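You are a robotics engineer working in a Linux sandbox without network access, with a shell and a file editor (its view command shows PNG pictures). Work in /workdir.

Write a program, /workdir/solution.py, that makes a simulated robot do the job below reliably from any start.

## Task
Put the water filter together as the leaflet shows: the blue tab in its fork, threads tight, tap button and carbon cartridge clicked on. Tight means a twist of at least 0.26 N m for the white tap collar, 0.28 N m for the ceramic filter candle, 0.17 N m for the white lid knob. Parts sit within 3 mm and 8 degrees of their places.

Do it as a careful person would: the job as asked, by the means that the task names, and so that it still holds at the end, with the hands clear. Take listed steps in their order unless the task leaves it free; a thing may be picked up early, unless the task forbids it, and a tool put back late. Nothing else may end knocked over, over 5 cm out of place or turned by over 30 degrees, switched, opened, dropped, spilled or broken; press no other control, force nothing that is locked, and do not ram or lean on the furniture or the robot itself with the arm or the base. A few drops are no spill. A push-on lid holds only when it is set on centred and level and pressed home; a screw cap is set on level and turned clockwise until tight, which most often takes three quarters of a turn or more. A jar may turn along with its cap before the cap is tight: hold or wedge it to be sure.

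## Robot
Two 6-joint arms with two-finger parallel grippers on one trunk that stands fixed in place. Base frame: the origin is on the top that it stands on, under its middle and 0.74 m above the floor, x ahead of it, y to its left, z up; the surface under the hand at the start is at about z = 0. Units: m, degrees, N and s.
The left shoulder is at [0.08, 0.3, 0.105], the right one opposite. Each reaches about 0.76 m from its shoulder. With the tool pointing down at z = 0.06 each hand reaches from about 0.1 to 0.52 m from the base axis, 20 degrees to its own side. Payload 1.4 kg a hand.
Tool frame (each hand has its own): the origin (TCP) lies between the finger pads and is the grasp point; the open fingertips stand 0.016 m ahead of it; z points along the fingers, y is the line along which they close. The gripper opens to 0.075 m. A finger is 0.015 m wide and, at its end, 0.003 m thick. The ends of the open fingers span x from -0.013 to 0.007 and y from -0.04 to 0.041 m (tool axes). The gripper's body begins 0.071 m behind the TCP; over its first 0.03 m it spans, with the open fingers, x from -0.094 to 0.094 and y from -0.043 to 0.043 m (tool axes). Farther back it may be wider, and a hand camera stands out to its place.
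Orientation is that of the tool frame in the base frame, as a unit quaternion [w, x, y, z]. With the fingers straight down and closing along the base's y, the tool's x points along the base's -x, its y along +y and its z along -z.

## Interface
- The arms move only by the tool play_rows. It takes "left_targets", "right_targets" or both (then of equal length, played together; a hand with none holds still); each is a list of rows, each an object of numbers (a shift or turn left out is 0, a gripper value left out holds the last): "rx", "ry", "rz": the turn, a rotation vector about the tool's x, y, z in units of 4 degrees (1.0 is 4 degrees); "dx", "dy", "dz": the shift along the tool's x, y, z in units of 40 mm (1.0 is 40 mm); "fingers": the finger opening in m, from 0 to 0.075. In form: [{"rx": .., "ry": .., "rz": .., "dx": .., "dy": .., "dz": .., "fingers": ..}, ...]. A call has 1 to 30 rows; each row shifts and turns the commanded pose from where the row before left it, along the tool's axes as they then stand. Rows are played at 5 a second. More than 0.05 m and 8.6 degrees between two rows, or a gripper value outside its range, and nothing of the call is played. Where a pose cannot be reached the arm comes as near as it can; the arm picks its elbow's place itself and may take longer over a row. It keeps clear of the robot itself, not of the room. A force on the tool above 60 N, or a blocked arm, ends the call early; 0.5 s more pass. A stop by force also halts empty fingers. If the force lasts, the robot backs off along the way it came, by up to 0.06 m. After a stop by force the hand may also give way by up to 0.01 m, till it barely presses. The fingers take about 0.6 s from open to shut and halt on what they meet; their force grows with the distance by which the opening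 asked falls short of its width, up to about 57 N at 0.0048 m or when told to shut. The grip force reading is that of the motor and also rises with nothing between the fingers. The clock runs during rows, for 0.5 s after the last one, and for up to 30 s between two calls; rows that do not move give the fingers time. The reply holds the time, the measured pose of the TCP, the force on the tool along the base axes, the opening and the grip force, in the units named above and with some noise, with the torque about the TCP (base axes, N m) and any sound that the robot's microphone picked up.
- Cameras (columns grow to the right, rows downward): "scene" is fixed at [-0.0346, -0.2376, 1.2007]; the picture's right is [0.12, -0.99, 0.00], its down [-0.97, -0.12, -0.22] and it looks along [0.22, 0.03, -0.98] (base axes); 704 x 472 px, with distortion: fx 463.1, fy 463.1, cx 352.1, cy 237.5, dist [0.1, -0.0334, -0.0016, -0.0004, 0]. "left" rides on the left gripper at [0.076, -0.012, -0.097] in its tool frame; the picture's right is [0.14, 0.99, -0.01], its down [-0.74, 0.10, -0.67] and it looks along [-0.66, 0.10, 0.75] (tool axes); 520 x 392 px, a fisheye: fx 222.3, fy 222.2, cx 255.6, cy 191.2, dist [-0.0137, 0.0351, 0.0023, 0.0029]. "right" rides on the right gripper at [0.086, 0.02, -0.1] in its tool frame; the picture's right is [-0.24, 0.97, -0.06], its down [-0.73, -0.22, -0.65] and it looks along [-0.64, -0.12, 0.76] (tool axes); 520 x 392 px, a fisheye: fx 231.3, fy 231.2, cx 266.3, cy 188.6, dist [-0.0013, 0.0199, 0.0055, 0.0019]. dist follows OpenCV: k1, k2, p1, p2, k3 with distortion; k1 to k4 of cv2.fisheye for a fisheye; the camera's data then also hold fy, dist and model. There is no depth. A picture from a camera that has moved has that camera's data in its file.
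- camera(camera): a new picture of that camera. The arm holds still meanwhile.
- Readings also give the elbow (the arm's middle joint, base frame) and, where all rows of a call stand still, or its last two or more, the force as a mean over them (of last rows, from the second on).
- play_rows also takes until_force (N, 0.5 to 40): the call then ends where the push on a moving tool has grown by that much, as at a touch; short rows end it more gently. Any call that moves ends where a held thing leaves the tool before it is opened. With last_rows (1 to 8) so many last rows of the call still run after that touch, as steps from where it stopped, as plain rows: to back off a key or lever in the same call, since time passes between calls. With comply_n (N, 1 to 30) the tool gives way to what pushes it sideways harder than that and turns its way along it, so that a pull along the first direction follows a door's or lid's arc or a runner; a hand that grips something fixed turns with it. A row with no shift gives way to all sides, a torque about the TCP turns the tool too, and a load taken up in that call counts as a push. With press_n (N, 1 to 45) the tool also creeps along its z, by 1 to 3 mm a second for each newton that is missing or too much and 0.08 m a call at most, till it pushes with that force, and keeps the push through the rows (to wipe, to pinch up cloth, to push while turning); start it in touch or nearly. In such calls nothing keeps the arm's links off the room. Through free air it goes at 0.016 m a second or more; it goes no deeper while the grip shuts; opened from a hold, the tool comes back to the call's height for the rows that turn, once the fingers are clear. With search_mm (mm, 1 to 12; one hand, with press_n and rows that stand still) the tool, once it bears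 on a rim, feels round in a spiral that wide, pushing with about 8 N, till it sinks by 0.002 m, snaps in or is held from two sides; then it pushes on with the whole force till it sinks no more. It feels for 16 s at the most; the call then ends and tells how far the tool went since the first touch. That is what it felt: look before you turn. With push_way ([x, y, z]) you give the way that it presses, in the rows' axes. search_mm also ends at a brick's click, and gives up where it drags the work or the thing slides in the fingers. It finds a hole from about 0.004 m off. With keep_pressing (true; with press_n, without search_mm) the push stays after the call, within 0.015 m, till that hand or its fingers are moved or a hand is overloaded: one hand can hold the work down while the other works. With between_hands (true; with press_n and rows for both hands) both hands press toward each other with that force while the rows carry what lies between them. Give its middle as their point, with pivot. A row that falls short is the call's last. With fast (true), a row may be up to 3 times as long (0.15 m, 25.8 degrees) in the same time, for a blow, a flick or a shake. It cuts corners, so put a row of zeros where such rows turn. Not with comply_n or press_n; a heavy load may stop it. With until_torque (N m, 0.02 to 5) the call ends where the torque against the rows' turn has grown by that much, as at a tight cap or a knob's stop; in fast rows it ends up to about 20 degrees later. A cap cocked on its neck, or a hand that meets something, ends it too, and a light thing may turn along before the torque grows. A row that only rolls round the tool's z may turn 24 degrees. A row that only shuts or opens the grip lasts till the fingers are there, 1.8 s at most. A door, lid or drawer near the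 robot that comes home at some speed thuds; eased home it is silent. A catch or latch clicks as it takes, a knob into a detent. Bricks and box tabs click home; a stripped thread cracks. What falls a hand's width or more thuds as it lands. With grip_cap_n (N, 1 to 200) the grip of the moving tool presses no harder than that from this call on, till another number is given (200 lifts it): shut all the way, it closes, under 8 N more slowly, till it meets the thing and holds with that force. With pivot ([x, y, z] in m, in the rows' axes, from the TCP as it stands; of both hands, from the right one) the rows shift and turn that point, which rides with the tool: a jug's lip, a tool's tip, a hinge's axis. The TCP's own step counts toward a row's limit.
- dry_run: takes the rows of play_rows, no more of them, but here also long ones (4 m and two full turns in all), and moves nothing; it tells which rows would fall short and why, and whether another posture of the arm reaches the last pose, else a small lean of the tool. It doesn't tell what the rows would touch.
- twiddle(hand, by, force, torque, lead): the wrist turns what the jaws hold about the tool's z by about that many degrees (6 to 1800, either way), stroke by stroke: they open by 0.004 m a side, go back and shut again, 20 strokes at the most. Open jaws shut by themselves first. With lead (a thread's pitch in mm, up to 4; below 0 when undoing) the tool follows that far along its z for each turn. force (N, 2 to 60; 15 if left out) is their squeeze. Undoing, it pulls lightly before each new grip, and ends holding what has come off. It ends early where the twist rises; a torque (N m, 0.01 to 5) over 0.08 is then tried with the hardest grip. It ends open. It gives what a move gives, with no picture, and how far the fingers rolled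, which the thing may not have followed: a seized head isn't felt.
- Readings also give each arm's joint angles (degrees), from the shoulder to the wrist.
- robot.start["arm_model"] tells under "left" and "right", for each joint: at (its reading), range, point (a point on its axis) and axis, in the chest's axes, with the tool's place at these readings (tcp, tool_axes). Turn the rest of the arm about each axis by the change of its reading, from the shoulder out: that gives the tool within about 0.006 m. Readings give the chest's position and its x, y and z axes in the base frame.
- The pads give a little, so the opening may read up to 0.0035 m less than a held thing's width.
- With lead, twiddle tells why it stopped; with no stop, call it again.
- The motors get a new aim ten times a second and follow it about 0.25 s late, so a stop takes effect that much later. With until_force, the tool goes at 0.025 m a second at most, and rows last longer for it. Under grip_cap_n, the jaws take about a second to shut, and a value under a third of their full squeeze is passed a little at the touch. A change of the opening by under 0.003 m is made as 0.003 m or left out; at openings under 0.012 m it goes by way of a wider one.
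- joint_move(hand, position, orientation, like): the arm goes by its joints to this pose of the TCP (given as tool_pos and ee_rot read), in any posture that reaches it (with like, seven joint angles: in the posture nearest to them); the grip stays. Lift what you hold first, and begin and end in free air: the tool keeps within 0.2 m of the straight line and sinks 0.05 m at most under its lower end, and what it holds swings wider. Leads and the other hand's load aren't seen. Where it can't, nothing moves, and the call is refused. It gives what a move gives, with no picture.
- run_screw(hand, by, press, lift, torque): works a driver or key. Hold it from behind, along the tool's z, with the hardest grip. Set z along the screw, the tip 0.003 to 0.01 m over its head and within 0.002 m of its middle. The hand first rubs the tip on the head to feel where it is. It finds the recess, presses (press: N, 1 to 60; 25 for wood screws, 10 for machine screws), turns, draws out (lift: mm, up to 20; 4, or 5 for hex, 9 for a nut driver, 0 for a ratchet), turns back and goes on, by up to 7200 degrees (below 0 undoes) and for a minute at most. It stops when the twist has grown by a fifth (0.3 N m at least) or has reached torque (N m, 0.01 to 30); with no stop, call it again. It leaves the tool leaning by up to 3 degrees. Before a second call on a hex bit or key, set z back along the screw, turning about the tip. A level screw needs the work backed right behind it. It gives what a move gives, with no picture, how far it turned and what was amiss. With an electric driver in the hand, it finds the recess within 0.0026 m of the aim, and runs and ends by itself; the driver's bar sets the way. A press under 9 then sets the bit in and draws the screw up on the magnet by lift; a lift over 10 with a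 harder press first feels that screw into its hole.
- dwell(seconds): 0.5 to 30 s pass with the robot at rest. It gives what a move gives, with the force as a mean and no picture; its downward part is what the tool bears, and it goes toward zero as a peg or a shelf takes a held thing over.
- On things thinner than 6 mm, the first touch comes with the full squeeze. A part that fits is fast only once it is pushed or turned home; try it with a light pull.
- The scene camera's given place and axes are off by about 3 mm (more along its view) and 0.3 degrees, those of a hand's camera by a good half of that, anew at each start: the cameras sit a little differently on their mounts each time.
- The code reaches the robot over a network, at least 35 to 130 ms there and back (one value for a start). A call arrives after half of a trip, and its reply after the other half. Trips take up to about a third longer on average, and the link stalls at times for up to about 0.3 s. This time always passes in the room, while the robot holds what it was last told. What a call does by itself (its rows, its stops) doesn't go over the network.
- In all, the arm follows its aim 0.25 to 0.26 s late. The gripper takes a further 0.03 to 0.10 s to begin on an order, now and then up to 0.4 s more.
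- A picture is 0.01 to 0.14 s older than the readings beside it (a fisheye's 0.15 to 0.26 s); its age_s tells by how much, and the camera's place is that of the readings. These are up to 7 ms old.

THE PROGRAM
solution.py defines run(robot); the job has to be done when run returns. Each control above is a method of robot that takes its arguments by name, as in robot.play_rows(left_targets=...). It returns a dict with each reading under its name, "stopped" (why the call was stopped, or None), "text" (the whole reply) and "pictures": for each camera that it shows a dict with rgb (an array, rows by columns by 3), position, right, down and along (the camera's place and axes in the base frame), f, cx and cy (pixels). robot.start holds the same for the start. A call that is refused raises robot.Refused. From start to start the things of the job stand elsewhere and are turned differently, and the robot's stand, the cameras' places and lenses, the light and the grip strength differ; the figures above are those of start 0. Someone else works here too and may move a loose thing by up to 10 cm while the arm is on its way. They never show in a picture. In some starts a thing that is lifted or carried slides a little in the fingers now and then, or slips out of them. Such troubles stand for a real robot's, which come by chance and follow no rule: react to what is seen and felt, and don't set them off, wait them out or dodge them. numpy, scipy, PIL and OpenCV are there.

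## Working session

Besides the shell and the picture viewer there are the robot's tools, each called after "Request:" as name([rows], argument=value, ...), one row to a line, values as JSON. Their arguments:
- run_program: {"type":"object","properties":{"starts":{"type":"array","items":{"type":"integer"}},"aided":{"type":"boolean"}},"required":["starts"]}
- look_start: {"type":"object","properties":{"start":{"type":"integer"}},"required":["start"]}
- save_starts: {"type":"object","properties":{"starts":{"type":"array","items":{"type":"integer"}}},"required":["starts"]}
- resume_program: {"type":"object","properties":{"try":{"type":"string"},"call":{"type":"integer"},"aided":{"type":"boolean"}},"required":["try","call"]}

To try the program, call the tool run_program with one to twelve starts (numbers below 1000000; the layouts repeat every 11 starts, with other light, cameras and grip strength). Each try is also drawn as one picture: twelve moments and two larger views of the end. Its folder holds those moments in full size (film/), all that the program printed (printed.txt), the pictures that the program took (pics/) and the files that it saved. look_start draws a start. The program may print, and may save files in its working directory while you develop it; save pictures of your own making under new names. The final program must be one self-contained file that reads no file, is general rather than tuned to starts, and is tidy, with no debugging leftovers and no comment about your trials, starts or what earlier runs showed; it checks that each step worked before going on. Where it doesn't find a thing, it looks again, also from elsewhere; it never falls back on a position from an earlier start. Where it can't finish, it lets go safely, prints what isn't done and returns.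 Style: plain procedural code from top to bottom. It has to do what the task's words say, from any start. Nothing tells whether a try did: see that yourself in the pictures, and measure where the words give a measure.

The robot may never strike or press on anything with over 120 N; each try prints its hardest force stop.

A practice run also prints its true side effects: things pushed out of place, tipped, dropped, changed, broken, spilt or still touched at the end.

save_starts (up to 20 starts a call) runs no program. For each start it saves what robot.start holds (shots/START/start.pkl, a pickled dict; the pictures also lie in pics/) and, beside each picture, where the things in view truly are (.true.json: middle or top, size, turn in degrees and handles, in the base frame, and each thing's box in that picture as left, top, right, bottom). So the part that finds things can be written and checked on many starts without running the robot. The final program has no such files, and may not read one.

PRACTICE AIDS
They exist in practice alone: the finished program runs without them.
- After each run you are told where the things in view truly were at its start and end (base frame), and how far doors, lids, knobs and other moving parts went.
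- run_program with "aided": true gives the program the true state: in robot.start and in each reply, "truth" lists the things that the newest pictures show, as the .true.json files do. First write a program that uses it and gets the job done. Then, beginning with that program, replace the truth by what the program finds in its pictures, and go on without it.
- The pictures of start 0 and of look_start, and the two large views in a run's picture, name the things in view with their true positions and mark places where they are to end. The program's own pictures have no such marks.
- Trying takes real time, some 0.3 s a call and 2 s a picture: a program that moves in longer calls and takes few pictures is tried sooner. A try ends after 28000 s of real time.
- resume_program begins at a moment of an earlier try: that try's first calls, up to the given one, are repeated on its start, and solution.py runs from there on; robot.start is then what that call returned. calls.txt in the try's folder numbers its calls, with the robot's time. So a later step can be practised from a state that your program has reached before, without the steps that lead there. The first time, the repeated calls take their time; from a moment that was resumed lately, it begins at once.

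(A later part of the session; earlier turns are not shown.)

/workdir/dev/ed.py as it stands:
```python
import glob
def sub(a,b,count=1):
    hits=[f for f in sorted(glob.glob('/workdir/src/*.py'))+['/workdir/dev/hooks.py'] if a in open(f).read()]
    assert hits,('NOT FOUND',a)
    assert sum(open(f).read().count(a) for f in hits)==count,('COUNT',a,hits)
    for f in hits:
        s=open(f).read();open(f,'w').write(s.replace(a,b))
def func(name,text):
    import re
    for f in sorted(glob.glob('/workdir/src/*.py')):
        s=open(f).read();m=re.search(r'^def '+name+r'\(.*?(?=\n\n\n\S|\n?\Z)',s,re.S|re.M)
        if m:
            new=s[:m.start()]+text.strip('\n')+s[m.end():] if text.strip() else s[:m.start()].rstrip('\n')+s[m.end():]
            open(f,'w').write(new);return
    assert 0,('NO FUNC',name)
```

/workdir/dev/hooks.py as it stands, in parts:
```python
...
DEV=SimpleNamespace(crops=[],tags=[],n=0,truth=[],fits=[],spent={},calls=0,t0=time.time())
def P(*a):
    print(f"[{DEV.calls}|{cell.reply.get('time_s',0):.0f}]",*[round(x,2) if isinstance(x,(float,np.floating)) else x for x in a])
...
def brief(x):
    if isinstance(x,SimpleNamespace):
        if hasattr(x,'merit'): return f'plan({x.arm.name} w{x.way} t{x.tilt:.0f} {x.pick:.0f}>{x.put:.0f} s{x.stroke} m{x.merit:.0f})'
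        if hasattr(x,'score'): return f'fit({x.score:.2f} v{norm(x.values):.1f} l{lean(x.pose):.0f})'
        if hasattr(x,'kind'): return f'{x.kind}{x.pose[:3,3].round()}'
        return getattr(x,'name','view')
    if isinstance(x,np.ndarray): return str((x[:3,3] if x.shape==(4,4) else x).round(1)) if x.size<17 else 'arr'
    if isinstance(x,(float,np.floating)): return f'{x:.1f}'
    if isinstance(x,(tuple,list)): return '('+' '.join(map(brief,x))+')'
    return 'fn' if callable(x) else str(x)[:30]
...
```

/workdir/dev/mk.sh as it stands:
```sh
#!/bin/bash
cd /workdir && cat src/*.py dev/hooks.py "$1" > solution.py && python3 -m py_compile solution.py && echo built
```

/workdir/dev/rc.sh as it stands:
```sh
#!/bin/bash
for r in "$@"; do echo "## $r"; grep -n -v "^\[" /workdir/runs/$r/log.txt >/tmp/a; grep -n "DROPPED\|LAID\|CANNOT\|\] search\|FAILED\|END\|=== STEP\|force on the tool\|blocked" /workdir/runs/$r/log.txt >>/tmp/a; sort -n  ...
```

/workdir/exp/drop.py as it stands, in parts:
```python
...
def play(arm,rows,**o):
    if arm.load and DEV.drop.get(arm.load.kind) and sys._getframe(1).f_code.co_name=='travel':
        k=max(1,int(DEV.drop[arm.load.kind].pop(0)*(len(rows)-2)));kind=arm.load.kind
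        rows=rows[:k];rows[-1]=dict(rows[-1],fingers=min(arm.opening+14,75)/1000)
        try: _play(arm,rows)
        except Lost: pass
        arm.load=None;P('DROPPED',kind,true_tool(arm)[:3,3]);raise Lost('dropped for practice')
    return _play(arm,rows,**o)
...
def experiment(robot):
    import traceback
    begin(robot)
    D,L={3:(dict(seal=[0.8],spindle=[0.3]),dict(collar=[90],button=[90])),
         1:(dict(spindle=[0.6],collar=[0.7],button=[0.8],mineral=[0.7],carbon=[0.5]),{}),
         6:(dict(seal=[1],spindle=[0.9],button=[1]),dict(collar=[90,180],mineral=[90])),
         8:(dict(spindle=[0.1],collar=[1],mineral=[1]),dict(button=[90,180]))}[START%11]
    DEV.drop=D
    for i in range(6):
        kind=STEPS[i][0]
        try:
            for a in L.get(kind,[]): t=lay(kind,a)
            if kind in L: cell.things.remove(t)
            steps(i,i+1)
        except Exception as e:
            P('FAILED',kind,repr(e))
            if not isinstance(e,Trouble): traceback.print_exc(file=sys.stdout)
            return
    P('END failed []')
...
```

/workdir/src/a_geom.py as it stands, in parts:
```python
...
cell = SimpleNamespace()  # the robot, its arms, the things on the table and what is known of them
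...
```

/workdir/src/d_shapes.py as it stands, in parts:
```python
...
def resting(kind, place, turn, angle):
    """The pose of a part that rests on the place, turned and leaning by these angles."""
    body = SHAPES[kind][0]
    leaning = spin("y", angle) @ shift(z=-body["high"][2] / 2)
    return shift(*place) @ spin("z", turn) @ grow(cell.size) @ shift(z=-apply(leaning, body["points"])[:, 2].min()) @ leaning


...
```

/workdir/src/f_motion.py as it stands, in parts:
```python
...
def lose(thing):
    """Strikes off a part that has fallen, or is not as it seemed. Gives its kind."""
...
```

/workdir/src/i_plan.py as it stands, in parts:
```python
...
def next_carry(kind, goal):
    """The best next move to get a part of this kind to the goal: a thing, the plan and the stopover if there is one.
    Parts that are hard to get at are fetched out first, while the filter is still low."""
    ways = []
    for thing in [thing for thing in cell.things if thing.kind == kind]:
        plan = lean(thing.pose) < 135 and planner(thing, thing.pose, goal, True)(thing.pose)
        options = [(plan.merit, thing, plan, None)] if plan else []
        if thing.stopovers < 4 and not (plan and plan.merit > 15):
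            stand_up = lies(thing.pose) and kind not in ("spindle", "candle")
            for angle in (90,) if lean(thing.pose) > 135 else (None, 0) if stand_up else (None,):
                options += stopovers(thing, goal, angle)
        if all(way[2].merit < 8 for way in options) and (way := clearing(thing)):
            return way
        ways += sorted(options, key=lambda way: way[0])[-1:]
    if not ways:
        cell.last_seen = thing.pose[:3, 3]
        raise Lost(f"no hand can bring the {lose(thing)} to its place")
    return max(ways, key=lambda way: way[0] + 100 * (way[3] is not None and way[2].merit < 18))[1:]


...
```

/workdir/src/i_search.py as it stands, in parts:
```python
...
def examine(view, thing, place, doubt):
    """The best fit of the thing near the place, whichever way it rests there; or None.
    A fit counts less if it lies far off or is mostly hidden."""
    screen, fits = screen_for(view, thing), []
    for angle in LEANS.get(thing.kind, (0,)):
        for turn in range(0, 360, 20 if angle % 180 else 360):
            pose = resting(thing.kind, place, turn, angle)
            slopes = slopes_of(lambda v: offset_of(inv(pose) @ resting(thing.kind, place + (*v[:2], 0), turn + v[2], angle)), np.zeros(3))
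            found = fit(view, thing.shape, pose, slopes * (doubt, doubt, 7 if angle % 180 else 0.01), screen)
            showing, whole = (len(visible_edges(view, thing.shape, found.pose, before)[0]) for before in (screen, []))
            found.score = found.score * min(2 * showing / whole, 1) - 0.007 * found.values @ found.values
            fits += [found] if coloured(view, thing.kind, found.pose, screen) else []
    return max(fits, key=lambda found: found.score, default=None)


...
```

View /tmp/v.jpg

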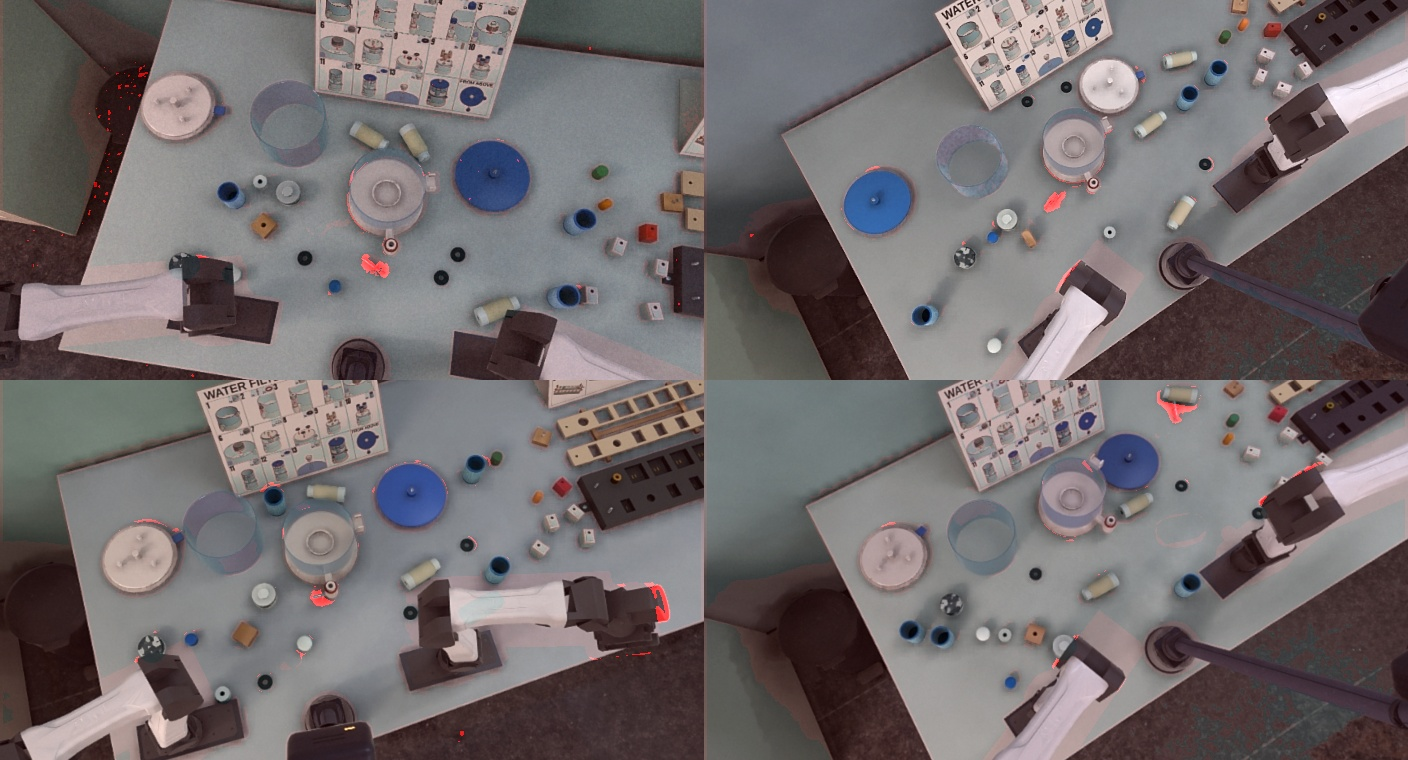

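```bash
cd /workdir && cat > /tmp/ed1.py <<'E'
exec(open('/workdir/dev/ed.py').read())
sub('''        for turn in range(0, 360, 20 if angle % 180 else 360):
            pose = resting(thing.kind, place, turn, angle)''','''        turnable = angle % 180 or thing.kind == "deck"
        for turn in range(0, 360, 20 if turnable else 360):
            pose = resting(thing.kind, place, turn, angle)''')
sub('''7 if angle % 180 else 0.01''','''7 if turnable else 0.01''')
sub('''        cell.last_seen = thing.pose[:3, 3]
''','''        cell.last_seen, cell.mistaken = thing.pose[:3, 3], cell.mistaken + [thing]
''')
sub('''arm.load=None;P('DROPPED\'''','''arm.load and lose(arm.load);P('DROPPED\'''')
sub('''    if isinstance(x,SimpleNamespace):
''','''    if isinstance(x,SimpleNamespace):
        if getattr(x,'pose',0) is None: return x.kind
''')
E
python3 /tmp/ed1.py; sed -i 's/if kind in L: cell.things.remove(t)/if kind in L: lose(t)/' exp/drop.py; dev/mk.sh exp/drop.py
```

```text
built
Traceback (most recent call last):
  File "/tmp/ed1.py", line 10, in <module>
    sub('''arm.load=None;P('DROPPED\'''','''arm.load and lose(arm.load);P('DROPPED\'''')
    ~~~^^^^^^^^^^^^^^^^^^^^^^^^^^^^^^^^^^^^^^^^^^^^^^^^^^^^^^^^^^^^^^^^^^^^^^^^^^^^^^^^^
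  File "<string>", line 4, in sub
AssertionError: ('NOT FOUND', "arm.load=None;P('DROPPED'")
```

Request:
run_program(starts=[3,1,6,8], aided=true)

```text
start 3: the program ran to its end; ended at 379 s after 196 calls; force stops 0; side effects: none; picture: runs/061_start3/film.png
truly, at the start (base frame, m): filter base middle [0.414, -0.049, 0.06], turned -75.0 degrees; red tap seal middle [0.135, -0.32, 0.001], turned -10.0 degrees; tap spindle middle [0.463, -0.379, 0.028], turned 150.0 degrees; mineral stone cartridge middle [0.149, 0.201, 0.018], turned -159.0 degrees; candle deck middle [0.583, 0.403, 0.02], turned -77.0 degrees; black rubber washer middle [0.337, 0.147, 0.001], turned 64.0 degrees; blue mesh sleeve middle [0.384, 0.47, 0.032], turned 106.0 degrees; blue mesh sleeve middle [0.331, 0.42, 0.032], turned 93.0 degrees; black rubber washer middle [0.308, -0.311, 0.001], turned 119.0 degrees; blue mesh sleeve middle [0.092, -0.127, 0.032], turned -43.0 degrees; clear upper tank middle [0.473, 0.207, 0.054], turned -116.0 degrees; blue filter lid middle [0.447, -0.239, 0.021], turned 84.0 degrees; white tap collar middle [0.253, 0.299, 0.008], turned -9.0 degrees; blue tap button middle [0.156, 0.35, 0.007], turned -50.0 degrees; black carbon cartridge middle [0.391, 0.362, 0.013], turned -98.0 degrees; ceramic filter candle middle [0.332, -0.173, 0.017], turned -96.0 degrees
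truly, at the end (base frame, m): filter base middle [0.414, -0.05, 0.06], turned -75.0 degrees; red tap seal middle [0.321, -0.067, 0.071], turned 159.0 degrees; tap spindle middle [0.409, -0.342, 0.007], turned 5.0 degrees; mineral stone cartridge middle [0.149, 0.201, 0.018], turned -159.0 degrees; candle deck middle [0.583, 0.403, 0.02], turned -77.0 degrees; black rubber washer middle [0.337, 0.147, 0.001], turned 64.0 degrees; blue mesh sleeve middle [0.384, 0.47, 0.032], turned 106.0 degrees; blue mesh sleeve middle [0.331, 0.42, 0.032], turned 93.0 degrees; black rubber washer middle [0.308, -0.311, 0.001], turned 119.0 degrees; blue mesh sleeve middle [0.092, -0.127, 0.032], turned -43.0 degrees; clear upper tank middle [0.473, 0.207, 0.054], turned -116.0 degrees; blue filter lid middle [0.447, -0.239, 0.021], turned 84.0 degrees; white tap collar middle [0.253, 0.299, 0.008], turned -9.0 degrees; blue tap button middle [0.156, 0.35, 0.007], turned -50.0 degrees; black carbon cartridge middle [0.391, 0.362, 0.013], turned -98.0 degrees; ceramic filter candle middle [0.332, -0.173, 0.017], turned -96.0 degrees

start 1: the program ran to its end; ended at 249 s after 124 calls; force stops 0; side effects: none; picture: runs/061_start1/film.png
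truly, at the start (base frame, m): filter base middle [0.375, -0.085, 0.055], turned -92.0 degrees; red tap seal middle [0.402, -0.522, -0.007], turned -153.0 degrees; tap spindle middle [0.152, 0.049, 0.021], turned 112.0 degrees; mineral stone cartridge middle [0.315, 0.079, 0.011], turned -59.0 degrees; candle deck middle [0.494, 0.333, 0.013], turned -74.0 degrees; black rubber washer middle [0.318, -0.426, -0.007], turned -156.0 degrees; blue mesh sleeve middle [0.539, 0.001, 0.025], turned -160.0 degrees; black rubber washer middle [0.121, 0.121, -0.007], turned 76.0 degrees; blue mesh sleeve middle [0.228, -0.465, 0.025], turned 158.0 degrees; black rubber washer middle [0.189, -0.243, -0.007], turned 2.0 degrees; blue mesh sleeve middle [0.496, -0.498, 0.025], turned 3.0 degrees; clear upper tank middle [0.477, 0.133, 0.049], turned -70.0 degrees; blue filter lid middle [0.481, -0.332, 0.014], turned -141.0 degrees; white tap collar middle [0.118, 0.215, 0.001], turned 51.0 degrees; blue tap button middle [0.26, 0.262, 0.0], turned -105.0 degrees; black carbon cartridge middle [0.263, 0.35, 0.005], turned 139.0 degrees
truly, at the end (base frame, m): filter base middle [0.374, -0.085, 0.055], turned -92.0 degrees; red tap seal middle [0.276, -0.075, 0.067], turned -90.0 degrees; tap spindle middle [0.252, -0.086, -0.001], turned 113.0 degrees; mineral stone cartridge middle [0.315, 0.079, 0.011], turned -59.0 degrees; candle deck middle [0.494, 0.333, 0.013], turned -74.0 degrees; black rubber washer middle [0.318, -0.426, -0.007], turned -156.0 degrees; blue mesh sleeve middle [0.539, 0.001, 0.025], turned -160.0 degrees; black rubber washer middle [0.121, 0.121, -0.007], turned 76.0 degrees; blue mesh sleeve middle [0.228, -0.465, 0.025], turned 158.0 degrees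; black rubber washer middle [0.189, -0.243, -0.007], turned 2.0 degrees; blue mesh sleeve middle [0.496, -0.498, 0.025], turned 3.0 degrees; clear upper tank middle [0.477, 0.133, 0.049], turned -70.0 degrees; blue filter lid middle [0.41, -0.262, 0.014], turned -141.0 degrees; white tap collar middle [0.118, 0.215, 0.001], turned 51.0 degrees; blue tap button middle [0.26, 0.262, 0.0], turned -105.0 degrees; black carbon cartridge middle [0.263, 0.35, 0.005], turned 139.0 degrees

start 6: the program ran to its end; ended at 297 s after 151 calls; force stops 0; side effects: none; picture: runs/061_start6/film.png
truly, at the start (base frame, m): filter base middle [0.341, -0.016, 0.061], turned -78.0 degrees; red tap seal middle [0.172, -0.004, 0.001], turned -61.0 degrees; tap spindle middle [0.271, 0.136, 0.028], turned -157.0 degrees; mineral stone cartridge middle [0.338, 0.214, 0.018], turned -98.0 degrees; candle deck middle [0.508, 0.499, 0.021], turned -87.0 degrees; black rubber washer middle [0.202, 0.152, 0.001], turned -155.0 degrees; blue mesh sleeve middle [0.308, 0.333, 0.032], turned -130.0 degrees; black rubber washer middle [0.263, -0.179, 0.001], turned 176.0 degrees; blue mesh sleeve middle [0.369, -0.424, 0.032], turned 19.0 degrees; black rubber washer middle [0.207, -0.149, 0.001], turned -65.0 degrees; blue mesh sleeve middle [0.205, -0.398, 0.032], turned 137.0 degrees; clear upper tank middle [0.486, 0.231, 0.055], turned 175.0 degrees; blue filter lid middle [0.454, -0.236, 0.022], turned -30.0 degrees; white tap collar middle [0.354, 0.283, 0.009], turned -110.0 degrees; blue tap button middle [0.152, 0.076, 0.008], turned -144.0 degrees; black carbon cartridge middle [0.146, 0.404, 0.013], turned -171.0 degrees
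truly, at the end (base frame, m): filter base middle [0.342, -0.016, 0.061], turned -77.0 degrees; red tap seal middle [0.247, -0.03, 0.073], turned -139.0 degrees; tap spindle middle [0.214, 0.001, 0.007], turned 161.0 degrees; mineral stone cartridge middle [0.338, 0.214, 0.018], turned -98.0 degrees; candle deck middle [0.508, 0.499, 0.021], turned -87.0 degrees; black rubber washer middle [0.202, 0.152, 0.001], turned -155.0 degrees; blue mesh sleeve middle [0.308, 0.333, 0.032], turned -130.0 degrees; black rubber washer middle [0.263, -0.179, 0.001], turned 176.0 degrees; blue mesh sleeve middle [0.369, -0.424, 0.032], turned 19.0 degrees; black rubber washer middle [0.207, -0.149, 0.001], turned -65.0 degrees; blue mesh sleeve middle [0.205, -0.398, 0.032], turned 137.0 degrees; clear upper tank middle [0.486, 0.231, 0.055], turned 175.0 degrees; blue filter lid middle [0.454, -0.236, 0.022], turned -30.0 degrees; white tap collar middle [0.354, 0.283, 0.009], turned -110.0 degrees; blue tap button middle [0.152, 0.076, 0.008], turned -144.0 degrees; black carbon cartridge middle [0.146, 0.404, 0.013], turned -171.0 degrees

start 8: the program ran to its end; ended at 393 s after 218 calls; force stops 0; side effects: none; picture: runs/061_start8/film.png
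truly, at the start (base frame, m): filter base middle [0.359, 0.028, 0.05], turned -103.0 degrees; red tap seal middle [0.234, -0.375, -0.005], turned -130.0 degrees; tap spindle middle [0.309, 0.198, 0.02], turned 177.0 degrees; mineral stone cartridge middle [0.34, 0.265, 0.01], turned 116.0 degrees; candle deck middle [0.466, -0.165, 0.013], turned -107.0 degrees; black rubber washer middle [0.154, -0.212, -0.005], turned -33.0 degrees; blue mesh sleeve middle [0.273, 0.532, 0.023], turned 3.0 degrees; black rubber washer middle [0.537, -0.065, -0.005], turned 138.0 degrees; blue mesh sleeve middle [0.32, -0.383, 0.023], turned -86.0 degrees; black rubber washer middle [0.567, 0.041, -0.005], turned 94.0 degrees; blue mesh sleeve middle [0.311, -0.281, 0.023], turned -15.0 degrees; clear upper tank middle [0.496, 0.247, 0.044], turned -92.0 degrees; blue filter lid middle [0.569, 0.486, 0.013], turned 12.0 degrees; white tap collar middle [0.166, 0.088, 0.002], turned 109.0 degrees; blue tap button middle [0.329, 0.318, 0.0], turned 132.0 degrees; black carbon cartridge middle [0.329, 0.395, 0.006], turned 162.0 degrees
truly, at the end (base frame, m): filter base middle [0.359, 0.027, 0.05], turned -104.0 degrees; red tap seal middle [0.275, 0.055, 0.061], turned -13.0 degrees; tap spindle middle [0.275, 0.055, 0.068], turned 152.0 degrees; mineral stone cartridge middle [0.34, 0.265, 0.01], turned 116.0 degrees; candle deck middle [0.466, -0.165, 0.013], turned -107.0 degrees; black rubber washer middle [0.154, -0.212, -0.005], turned -33.0 degrees; blue mesh sleeve middle [0.273, 0.532, 0.023], turned 3.0 degrees; black rubber washer middle [0.537, -0.065, -0.005], turned 138.0 degrees; blue mesh sleeve middle [0.32, -0.383, 0.023], turned -86.0 degrees; black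 rubber washer middle [0.567, 0.041, -0.005], turned 94.0 degrees; blue mesh sleeve middle [0.311, -0.281, 0.023], turned -15.0 degrees; clear upper tank middle [0.496, 0.247, 0.044], turned -92.0 degrees; blue filter lid middle [0.569, 0.486, 0.013], turned 12.0 degrees; white tap collar middle [0.29, 0.015, 0.002], turned 157.0 degrees; blue tap button middle [0.329, 0.318, 0.0], turned 132.0 degrees; black carbon cartridge middle [0.329, 0.395, 0.006], turned 162.0 degrees
```

```bash
cd /workdir; W=200 dev/rc.sh 061_start3 061_start1 061_start6 061_start8 | head -90; grep -c "DEV.drop" dev/hooks.py exp/drop.py
```

```text
## 061_start3
[10|39] 0 ('seal', 0)
[29|72] DROPPED seal [ 240.3 -382.7 38.5]
seal: dropped for practice
seal: the seal is not where it was seen
[133|259] 1 ('spindle', 0)
[142|273] DROPPED spindle [ 450.6 -294.9 114. ]
spindle: dropped for practice
spindle: the spindle is not where it was seen
spindle: the spindle is not where it was seen
[196|379] FAILED spindle TypeError("'NoneType' object is not subscriptable")
Traceback (most recent call last):
 File "solution.py", line 2290, in experiment
 steps(i,i+1)
 ~~~~~^^^^^^^
 File "solution.py", line 2224, in steps
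 P('=== STEP',i,STEPS[i]);do_step(*STEPS[i]);P(base_truth(),truth(STEPS[i][0]));keep(f's{i+1}.pkl')
 File "solution.py", line 2102, in do_step
 recover(kind)
 ~~~~~~~^^^^^^
 File "solution.py", line 2090, in recover
 find_again([kind] * (not cell.loose))
 ~~~~~~~~~~^^^^^^^^^^^^^^^^^^^^^^^^^^^
 File "solution.py", line 2083, in find_again
 search(kind, views[0])
 ~~~~~~^^^^^^^^^^^^^^^^
 File "solution.py", line 2202, in g
 out=f(*a,**k);P(name,*[brief(x) for x in a],*[f'{q}={brief(v)}' for q,v in k.items()],'->',brief(out),*([extra(*a)] if extra else []));return out
 File "solution.py", line 1549, in search
 if most < GOOD and merit(found := examine(view, thing, place, 11)) > most - 0.05:
 ~~~~~~~^^^^^^^^^^^^^^^^^^^^^^^^
 File "solution.py", line 2202, in g
 out=f(*a,**k);P(name,*[brief(x) for x in a],*[f'{q}={brief(v)}' for q,v in k.items()],'->',brief(out),*([extra(*a)] if extra else []));return out
 ~~~~~^^^
 File "solution.py", line 2193, in brief
 if hasattr(x,'kind'): return f'{x.kind}{x.pose[:3,3].round()}'
 ~~~~~~^^^^^^
TypeError: 'NoneType' object is not subscriptable
real 351 cpu 66 {'play_rows': [115, 163, 310], 'camera': [43, 26, 0], 'dry_run': [5, 1, 0], 'play_rows+press': [17, 37, 31], 'play_rows+load': [12, 24, 26], 'play_rows+press+load': [4, 13, 12]}
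## 061_start1
[5|10] 0 ('seal', 0)
[76|150] 1 ('spindle', 0)
[96|184] DROPPED spindle [214.3 -15.1 187.9]
spindle: dropped for practice
spindle: the spindle is not where it was seen
[124|249] FAILED spindle TypeError("'NoneType' object is not subscriptable")
Traceback (most recent call last):
 File "solution.py", line 2290, in experiment
 steps(i,i+1)
 ~~~~~^^^^^^^
 File "solution.py", line 2224, in steps
 P('=== STEP',i,STEPS[i]);do_step(*STEPS[i]);P(base_truth(),truth(STEPS[i][0]));keep(f's{i+1}.pkl')
 File "solution.py", line 2102, in do_step
 recover(kind)
 ~~~~~~~^^^^^^
 File "solution.py", line 2090, in recover
 find_again([kind] * (not cell.loose))
 ~~~~~~~~~~^^^^^^^^^^^^^^^^^^^^^^^^^^^
 File "solution.py", line 2083, in find_again
 search(kind, views[0])
 ~~~~~~^^^^^^^^^^^^^^^^
 File "solution.py", line 2202, in g
 out=f(*a,**k);P(name,*[brief(x) for x in a],*[f'{q}={brief(v)}' for q,v in k.items()],'->',brief(out),*([extra(*a)] if extra else []));return out
 File "solution.py", line 1549, in search
 if most < GOOD and merit(found := examine(view, thing, place, 11)) > most - 0.05:
 ~~~~~~~^^^^^^^^^^^^^^^^^^^^^^^^
 File "solution.py", line 2202, in g
 out=f(*a,**k);P(name,*[brief(x) for x in a],*[f'{q}={brief(v)}' for q,v in k.items()],'->',brief(out),*([extra(*a)] if extra else []));return out
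 ~~~~~^^^
 File "solution.py", line 2193, in brief
 if hasattr(x,'kind'): return f'{x.kind}{x.pose[:3,3].round()}'
 ~~~~~~^^^^^^
TypeError: 'NoneType' object is not subscriptable
real 233 cpu 46 {'play_rows': [73, 105, 206], 'camera': [29, 20, 0], 'dry_run': [2, 1, 0], 'play_rows+press': [10, 18, 19], 'play_rows+load': [9, 19, 21], 'play_rows+press+load': [1, 3, 3]}
## 061_start6
[10|39] 0 ('seal', 0)
[34|83] DROPPED seal [247.8 -24.8 117.4]
seal: dropped for practice
[103|200] 1 ('spindle', 0)
[123|233] DROPPED spindle [227.3 -2. 176.8]
spindle: dropped for practice
spindle: the spindle is not where it was seen
spindle: no hand can bring the spindle to its place
[151|297] FAILED spindle TypeError("'NoneType' object is not subscriptable")
Traceback (most recent call last):
 File "solution.py", line 2290, in experiment
dev/hooks.py:0
exp/drop.py:4
```

```bash
cd /workdir && cat > /tmp/ed1.py <<'E'
exec(open('/workdir/dev/ed.py').read())
sub('''    if isinstance(x,SimpleNamespace):
''','''    if isinstance(x,SimpleNamespace):
        if getattr(x,'pose',0) is None: return x.kind
''')
E
python3 /tmp/ed1.py; sed -i "s/arm.load=None;P('DROPPED'/arm.load and lose(arm.load);P('DROPPED'/" exp/drop.py; sed -i 's/grep -n -v "^\\\["/grep -n -v "^\\[\\|^ "/' dev/rc.sh; dev/mk.sh exp/drop.py; W=200 dev/rc.sh 061_start8; grep -A22 "DROPPED spindle" runs/061_start8/log.txt | sed 's/array//g; s/  */ /g'| cut -c1-170; grep -A8 "DROPPED seal" runs/061_start3/log.txt | sed 's/array//g; s/  */ /g'| cut -c1-170
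```

```text
built
## 061_start8
[5|10] 0 ('seal', 0)
seal: the seal slipped out of the fingers
[141|256] 1 ('spindle', 0)
[164|291] DROPPED spindle [304.2 166.2 114.1]
spindle: dropped for practice
[192|338] 2 ('collar', 0)
[199|353] DROPPED collar [270.3 56.2 130.9]
collar: dropped for practice
[218|393] FAILED collar TypeError("'NoneType' object is not subscriptable")
Traceback (most recent call last):
TypeError: 'NoneType' object is not subscriptable
real 356 cpu 54 {'play_rows': [120, 160, 299], 'camera': [47, 31, 0], 'dry_run': [5, 2, 0], 'play_rows+press': [26, 41, 48], 'play_rows+load': [15, 30, 31], 'play_rows+press+load': [5, 16, 14]}
[164|291] DROPPED spindle [304.2 166.2 114.1]
spindle: dropped for practice
[171|303] survey (base spindle) -> (view) missing []
[171|303] truth [('spindle', [([308, 197, 20], 0)])]
[171|303] next_carry spindle [274.4 59.6 43.2] -> (spindle[306. 203. -4.] plan(left w0 t16 -20>60 sFalse m34) None)
[174|312] examine view spindle[306. 202. -4.] [306.4 202.2 -4.2] 5 -> fit(0.68 v0.1 l0)
[175|312] barred left [301.9 203.9 51.6] -> False
[175|312] go_above spindle[306. 202. -4.] plan(left w0 t16 -20>60 sFalse m34) -> True
[177|318] grip left spindle 0 -> None F[-0.4 0.1 -0. ] T[-0.01, -0.04, -0.01] o7.9 z51.5
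[180|321] check_hold view -> fit(0.59 v0.4 l0) slid [ 0. -0.2 -0.3 -0. -0. -0. ]
[180|321] off_seat left [ 0. -124.1 53.2] -> [-0.9 -0.1 48.4 -0.2 -0. 0.5]
[182|323] check_hold view -> fit(0.61 v0.4 l1) slid [-0. -0.1 -0.3 0.1 0. -0. ]
[182|323] off_seat left [ 0. -124.1 53.2] -> [ 2. 0.9 45.9 0.7 0. -0.1]
[184|325] check_hold view -> fit(0.54 v0.7 l0) slid [-0.1 -0.7 -0.3 -0.5 0.1 -0. ]
[184|325] off_seat left [ 0. -124.1 53.2] -> [-1.3 -0.3 39.6 -0.5 0. -0. ]
[186|328] check_hold view -> fit(0.57 v1.2 l1) slid [-0.2 -1.2 -0.4 -1. 0.2 -0. ]
[186|328] off_seat left [ 0. -124.1 53.2] -> [-0.3 -0.5 40.2 -0.7 0.2 -0.1]
[189|336] lower left [270.4 63.1 99.1] -> 1.0 F[-0.4 -0.8 5.7] T[-0.06, -0.06, -0.03] o7.9 z100.1
[189|336] IN by readings [-0.9 -0.7 1.1 -0.7 0.1 -0.1]
[191|338] KEPT p1.pkl
[192|338] seat_check left spindle [ 0. -124.1 53.2] -> [-0.2 -0. 1.3 0. -0.1 0. ]
[192|338] base est [380.6 32.5 -4.1] -104.1 size 0.889 true [359. 27. 50.] tilt 0 yaw -104.0 [-0.008, 0.108] [(([275., 55., 68.]), 0, 152.0, [0.041, 0.095])]
[192|338] KEPT s2.pkl
[29|72] DROPPED seal [ 240.3 -382.7 38.5]
seal: dropped for practice
[36|85] survey (base seal) -> (view) missing []
[36|85] truth [('seal', [([226, -382, 1], 0)])]
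[36|85] next_carry seal [325.5 -62.7 67.3] -> (candle[ 232. -180. 18.] plan(right w180 t76 0>0 sFalse m28) [ 489.1 -510.9 17.7])
[39|95] examine view candle[ 229. -184. 17.] [ 211.2 -224.2 -0.5] 5 -> fit(0.65 v0.9 l90)
[42|98] barred right [ 208.9 -229.7 20.9] -> False
[42|98] go_above candle[ 229. -184. 17.] plan(right w180 t76 0>0 sFalse m28) -> True
[47|105] grip right candle 0 -> None F[-0.4 -0.4 0.5] T[0.12, -0.08, -0.03] o35.3 z20.9
```

Request:
run_program(starts=[3,1,6,8], aided=true)

```text
start 3: the program ran to its end; ended at 394 s after 179 calls; force stops 0; side effects: none; picture: runs/062_start3/film.png
truly, at the start (base frame, m): filter base middle [0.414, -0.049, 0.06], turned -75.0 degrees; red tap seal middle [0.135, -0.32, 0.001], turned -10.0 degrees; tap spindle middle [0.463, -0.379, 0.028], turned 150.0 degrees; mineral stone cartridge middle [0.149, 0.201, 0.018], turned -159.0 degrees; candle deck middle [0.583, 0.403, 0.02], turned -77.0 degrees; black rubber washer middle [0.337, 0.147, 0.001], turned 64.0 degrees; blue mesh sleeve middle [0.384, 0.47, 0.032], turned 106.0 degrees; blue mesh sleeve middle [0.331, 0.42, 0.032], turned 93.0 degrees; black rubber washer middle [0.308, -0.311, 0.001], turned 119.0 degrees; blue mesh sleeve middle [0.092, -0.127, 0.032], turned -43.0 degrees; clear upper tank middle [0.473, 0.207, 0.054], turned -116.0 degrees; blue filter lid middle [0.447, -0.239, 0.021], turned 84.0 degrees; white tap collar middle [0.253, 0.299, 0.008], turned -9.0 degrees; blue tap button middle [0.156, 0.35, 0.007], turned -50.0 degrees; black carbon cartridge middle [0.391, 0.362, 0.013], turned -98.0 degrees; ceramic filter candle middle [0.332, -0.173, 0.017], turned -96.0 degrees
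truly, at the end (base frame, m): filter base middle [0.414, -0.05, 0.06], turned -75.0 degrees; red tap seal middle [0.321, -0.067, 0.071], turned 145.0 degrees; tap spindle middle [0.489, -0.371, 0.007], turned -40.0 degrees; mineral stone cartridge middle [0.149, 0.201, 0.018], turned -159.0 degrees; candle deck middle [0.583, 0.403, 0.02], turned -77.0 degrees; black rubber washer middle [0.337, 0.147, 0.001], turned 64.0 degrees; blue mesh sleeve middle [0.384, 0.47, 0.032], turned 106.0 degrees; black rubber washer middle [0.132, -0.417, 0.001], turned 30.0 degrees; blue mesh sleeve middle [0.331, 0.42, 0.032], turned 93.0 degrees; black rubber washer middle [0.308, -0.311, 0.001], turned 119.0 degrees; blue mesh sleeve middle [0.092, -0.127, 0.032], turned -43.0 degrees; clear upper tank middle [0.473, 0.207, 0.054], turned -116.0 degrees; blue filter lid middle [0.447, -0.239, 0.021], turned 84.0 degrees; white tap collar middle [0.253, 0.299, 0.008], turned -9.0 degrees; blue tap button middle [0.156, 0.35, 0.007], turned -50.0 degrees; black carbon cartridge middle [0.391, 0.362, 0.013], turned -98.0 degrees

start 1: the program ran to its end; ended at 1214 s after 567 calls; force stops 0; side effects: none; picture: runs/062_start1/film.png
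truly, at the start (base frame, m): filter base middle [0.375, -0.085, 0.055], turned -92.0 degrees; red tap seal middle [0.402, -0.522, -0.007], turned -153.0 degrees; tap spindle middle [0.152, 0.049, 0.021], turned 112.0 degrees; mineral stone cartridge middle [0.315, 0.079, 0.011], turned -59.0 degrees; candle deck middle [0.494, 0.333, 0.013], turned -74.0 degrees; black rubber washer middle [0.318, -0.426, -0.007], turned -156.0 degrees; blue mesh sleeve middle [0.539, 0.001, 0.025], turned -160.0 degrees; black rubber washer middle [0.121, 0.121, -0.007], turned 76.0 degrees; blue mesh sleeve middle [0.228, -0.465, 0.025], turned 158.0 degrees; black rubber washer middle [0.189, -0.243, -0.007], turned 2.0 degrees; blue mesh sleeve middle [0.496, -0.498, 0.025], turned 3.0 degrees; clear upper tank middle [0.477, 0.133, 0.049], turned -70.0 degrees; blue filter lid middle [0.481, -0.332, 0.014], turned -141.0 degrees; white tap collar middle [0.118, 0.215, 0.001], turned 51.0 degrees; blue tap button middle [0.26, 0.262, 0.0], turned -105.0 degrees; black carbon cartridge middle [0.263, 0.35, 0.005], turned 139.0 degrees
truly, at the end (base frame, m): filter base middle [0.374, -0.085, 0.055], turned -92.0 degrees; red tap seal middle [0.365, -0.362, 0.006], turned 116.0 degrees; tap spindle middle [0.152, 0.049, 0.021], turned 112.0 degrees; mineral stone cartridge middle [0.315, 0.079, 0.011], turned -59.0 degrees; candle deck middle [0.494, 0.333, 0.013], turned -74.0 degrees; black rubber washer middle [0.318, -0.426, -0.007], turned -156.0 degrees; blue mesh sleeve middle [0.539, 0.001, 0.025], turned -160.0 degrees; black rubber washer middle [0.121, 0.121, -0.007], turned 76.0 degrees; blue mesh sleeve middle [0.228, -0.465, 0.025], turned 158.0 degrees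; black rubber washer middle [0.189, -0.243, -0.007], turned 2.0 degrees; blue mesh sleeve middle [0.496, -0.498, 0.025], turned 3.0 degrees; clear upper tank middle [0.477, 0.133, 0.049], turned -70.0 degrees; blue filter lid middle [0.481, -0.332, 0.014], turned -141.0 degrees; white tap collar middle [0.118, 0.215, 0.001], turned 51.0 degrees; blue tap button middle [0.26, 0.262, 0.0], turned -105.0 degrees; black carbon cartridge middle [0.263, 0.35, 0.005], turned 139.0 degrees

start 6: the program ran to its end; ended at 266 s after 114 calls; force stops 0; side effects: none; picture: runs/062_start6/film.png
truly, at the start (base frame, m): filter base middle [0.341, -0.016, 0.061], turned -78.0 degrees; red tap seal middle [0.172, -0.004, 0.001], turned -61.0 degrees; tap spindle middle [0.271, 0.136, 0.028], turned -157.0 degrees; mineral stone cartridge middle [0.338, 0.214, 0.018], turned -98.0 degrees; candle deck middle [0.508, 0.499, 0.021], turned -87.0 degrees; black rubber washer middle [0.202, 0.152, 0.001], turned -155.0 degrees; blue mesh sleeve middle [0.308, 0.333, 0.032], turned -130.0 degrees; black rubber washer middle [0.263, -0.179, 0.001], turned 176.0 degrees; blue mesh sleeve middle [0.369, -0.424, 0.032], turned 19.0 degrees; black rubber washer middle [0.207, -0.149, 0.001], turned -65.0 degrees; blue mesh sleeve middle [0.205, -0.398, 0.032], turned 137.0 degrees; clear upper tank middle [0.486, 0.231, 0.055], turned 175.0 degrees; blue filter lid middle [0.454, -0.236, 0.022], turned -30.0 degrees; white tap collar middle [0.354, 0.283, 0.009], turned -110.0 degrees; blue tap button middle [0.152, 0.076, 0.008], turned -144.0 degrees; black carbon cartridge middle [0.146, 0.404, 0.013], turned -171.0 degrees
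truly, at the end (base frame, m): filter base middle [0.341, -0.016, 0.061], turned -78.0 degrees; red tap seal middle [0.268, -0.042, 0.001], turned -64.0 degrees; tap spindle middle [0.271, 0.136, 0.028], turned -157.0 degrees; mineral stone cartridge middle [0.338, 0.214, 0.018], turned -98.0 degrees; candle deck middle [0.508, 0.499, 0.021], turned -87.0 degrees; black rubber washer middle [0.202, 0.152, 0.001], turned -155.0 degrees; blue mesh sleeve middle [0.308, 0.333, 0.032], turned -130.0 degrees; black rubber washer middle [0.263, -0.179, 0.001], turned 176.0 degrees; blue mesh sleeve middle [0.369, -0.424, 0.032], turned 19.0 degrees; black rubber washer middle [0.207, -0.149, 0.001], turned -65.0 degrees; blue mesh sleeve middle [0.205, -0.398, 0.032], turned 137.0 degrees; clear upper tank middle [0.486, 0.231, 0.055], turned 175.0 degrees; blue filter lid middle [0.454, -0.236, 0.022], turned -30.0 degrees; white tap collar middle [0.354, 0.283, 0.009], turned -110.0 degrees; blue tap button middle [0.152, 0.076, 0.008], turned -144.0 degrees; black carbon cartridge middle [0.146, 0.404, 0.013], turned -171.0 degrees

start 8: the program ran to its end; ended at 436 s after 200 calls; force stops 0; side effects: none; picture: runs/062_start8/film.png
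truly, at the start (base frame, m): filter base middle [0.359, 0.028, 0.05], turned -103.0 degrees; red tap seal middle [0.234, -0.375, -0.005], turned -130.0 degrees; tap spindle middle [0.309, 0.198, 0.02], turned 177.0 degrees; mineral stone cartridge middle [0.34, 0.265, 0.01], turned 116.0 degrees; candle deck middle [0.466, -0.165, 0.013], turned -107.0 degrees; black rubber washer middle [0.154, -0.212, -0.005], turned -33.0 degrees; blue mesh sleeve middle [0.273, 0.532, 0.023], turned 3.0 degrees; black rubber washer middle [0.537, -0.065, -0.005], turned 138.0 degrees; blue mesh sleeve middle [0.32, -0.383, 0.023], turned -86.0 degrees; black rubber washer middle [0.567, 0.041, -0.005], turned 94.0 degrees; blue mesh sleeve middle [0.311, -0.281, 0.023], turned -15.0 degrees; clear upper tank middle [0.496, 0.247, 0.044], turned -92.0 degrees; blue filter lid middle [0.569, 0.486, 0.013], turned 12.0 degrees; white tap collar middle [0.166, 0.088, 0.002], turned 109.0 degrees; blue tap button middle [0.329, 0.318, 0.0], turned 132.0 degrees; black carbon cartridge middle [0.329, 0.395, 0.006], turned 162.0 degrees
truly, at the end (base frame, m): filter base middle [0.359, 0.028, 0.05], turned -103.0 degrees; red tap seal middle [0.275, 0.054, 0.06], turned -67.0 degrees; tap spindle middle [0.275, 0.055, 0.068], turned 153.0 degrees; mineral stone cartridge middle [0.34, 0.265, 0.01], turned 116.0 degrees; candle deck middle [0.466, -0.165, 0.013], turned -107.0 degrees; black rubber washer middle [0.154, -0.212, -0.005], turned -33.0 degrees; blue mesh sleeve middle [0.273, 0.532, 0.023], turned 3.0 degrees; black rubber washer middle [0.537, -0.065, -0.005], turned 138.0 degrees; blue mesh sleeve middle [0.32, -0.383, 0.023], turned -86.0 degrees; black rubber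 washer middle [0.567, 0.041, -0.005], turned 94.0 degrees; blue mesh sleeve middle [0.311, -0.281, 0.023], turned -15.0 degrees; clear upper tank middle [0.496, 0.247, 0.044], turned -92.0 degrees; blue filter lid middle [0.569, 0.486, 0.013], turned 12.0 degrees; white tap collar middle [0.3, -0.014, 0.002], turned 138.0 degrees; blue tap button middle [0.329, 0.318, 0.0], turned 132.0 degrees; black carbon cartridge middle [0.329, 0.395, 0.006], turned 162.0 degrees
```

```bash
cd /workdir; W=230 dev/rc.sh 062_start3 062_start1 062_start6 062_start8 | head -90
```

```text
## 062_start3
[10|38] 0 ('seal', 0)
[31|74] DROPPED seal [ 241.1 -381.8 39.2]
seal: dropped for practice
[108|198] 1 ('spindle', 0)
[117|212] DROPPED spindle [ 452.4 -289.9 115.9]
spindle: dropped for practice
[130|245] search spindle view -> None [('spindle[ 474. -390. 3.]', 83)] true [(([ 489., -371., 7.]), 82, -40.0, [-0.007, 0.021])]
spindle: no hand can bring the spindle to its place
[143|279] search spindle view -> None [('spindle[ 475. -391. 3.]', 83)] true [(([ 489., -371., 7.]), 82, -40.0, [-0.007, 0.021])]
spindle: no hand can bring the spindle to its place
[156|313] search spindle view -> None [('spindle[ 474. -391. 3.]', 83)] true [(([ 489., -371., 7.]), 82, -40.0, [-0.007, 0.021])]
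spindle: no hand can bring the spindle to its place
[179|394] search spindle view -> None [('spindle[ 338. -496. -1.]', 0)] true [(([ 489., -371., 7.]), 82, -40.0, [-0.007, 0.021])]
spindle: no hand can bring the spindle to its place
[179|394] FAILED spindle Trouble('the spindle could not be fitted')
real 374 cpu 94 {'play_rows': [108, 186, 346], 'camera': [42, 26, 0], 'dry_run': [4, 1, 0], 'play_rows+press': [15, 28, 27], 'play_rows+load': [9, 17, 17], 'play_rows+press+load': [1, 4, 4]}
## 062_start1
[5|10] 0 ('seal', 0)
seal: the seal does not show in its place
seal: the seal does not show in its place
[340|718] search seal view -> None [] true [(([ 365., -362., 6.]), 90, 116.0, [-0.015, 0.026])]
seal: the seal does not show in its place
[432|922] search seal view -> None [] true [(([ 365., -362., 6.]), 90, 116.0, [-0.015, 0.026])]
seal: the seal does not show in its place
[529|1147] search seal view -> None [] true [(([ 365., -362., 6.]), 90, 116.0, [-0.015, 0.026])]
seal: the seal does not show in its place
[567|1214] FAILED seal Trouble('the seal could not be fitted')
real 982 cpu 106 {'play_rows': [355, 627, 1056], 'camera': [134, 84, 0], 'dry_run': [2, 0, 0], 'play_rows+press': [62, 105, 122], 'play_rows+load': [10, 25, 23], 'play_rows+press+load': [4, 16, 13]}
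## 062_start6
[10|38] 0 ('seal', 0)
[31|80] DROPPED seal [246.6 -26.2 115.4]
seal: dropped for practice
[51|122] search seal view -> None [('seal[270. -37. -1.]', 0)] true [(([268., -42., 1.]), 180, -64.0, [-0.001, 0.004])]
seal: no hand can bring the seal to its place
[72|170] search seal view -> None [('seal[270. -37. -1.]', 0)] true [(([268., -42., 1.]), 180, -64.0, [-0.001, 0.004])]
seal: no hand can bring the seal to its place
[93|218] search seal view -> None [('seal[270. -37. -1.]', 0)] true [(([268., -42., 1.]), 180, -64.0, [-0.001, 0.004])]
seal: no hand can bring the seal to its place
[114|266] search seal view -> None [('seal[270. -37. -1.]', 0)] true [(([268., -42., 1.]), 180, -64.0, [-0.001, 0.004])]
seal: no hand can bring the seal to its place
[114|266] FAILED seal Trouble('the seal could not be fitted')
real 233 cpu 55 {'play_rows': [81, 132, 258], 'camera': [28, 19, 0], 'dry_run': [1, 0, 0], 'play_rows+press': [2, 2, 4], 'play_rows+load': [2, 3, 3]}
## 062_start8
[5|10] 0 ('seal', 0)
[74|145] 1 ('spindle', 0)
[94|177] DROPPED spindle [306.2 165.3 114.7]
spindle: dropped for practice
[106|202] search spindle view -> None [('spindle[307. 201. -4.]', 0)] true [(([309., 198., 20.]), 0, 177.0, [-0.008, 0.047])]
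[126|233] 2 ('collar', 0)
[133|248] DROPPED collar [272. 54.9 129.9]
collar: dropped for practice
[149|291] search collar view -> None [('collar[302. -11. 14.]', 180)] true [(([300., -14., 2.]), 180, 138.0, [-0.008, 0.011])]
collar: no hand can bring the collar to its place
[166|339] search collar view -> None [('collar[302. -11. 14.]', 180)] true [(([300., -14., 2.]), 180, 138.0, [-0.008, 0.011])]
collar: no hand can bring the collar to its place
[183|388] search collar view -> None [('collar[302. -11. 14.]', 180)] true [(([300., -14., 2.]), 180, 138.0, [-0.008, 0.011])]
collar: no hand can bring the collar to its place
[200|436] search collar view -> None [('collar[302. -11. 14.]', 180)] true [(([300., -14., 2.]), 180, 138.0, [-0.008, 0.011])]
collar: no hand can bring the collar to its place
[200|436] FAILED collar Trouble('the collar could not be fitted')
real 381 cpu 66 {'play_rows': [124, 207, 372], 'camera': [43, 27, 0], 'dry_run': [4, 2, 0], 'play_rows+press': [13, 23, 25], 'play_rows+load': [12, 27, 26], 'play_rows+press+load': [4, 16, 13]}
```

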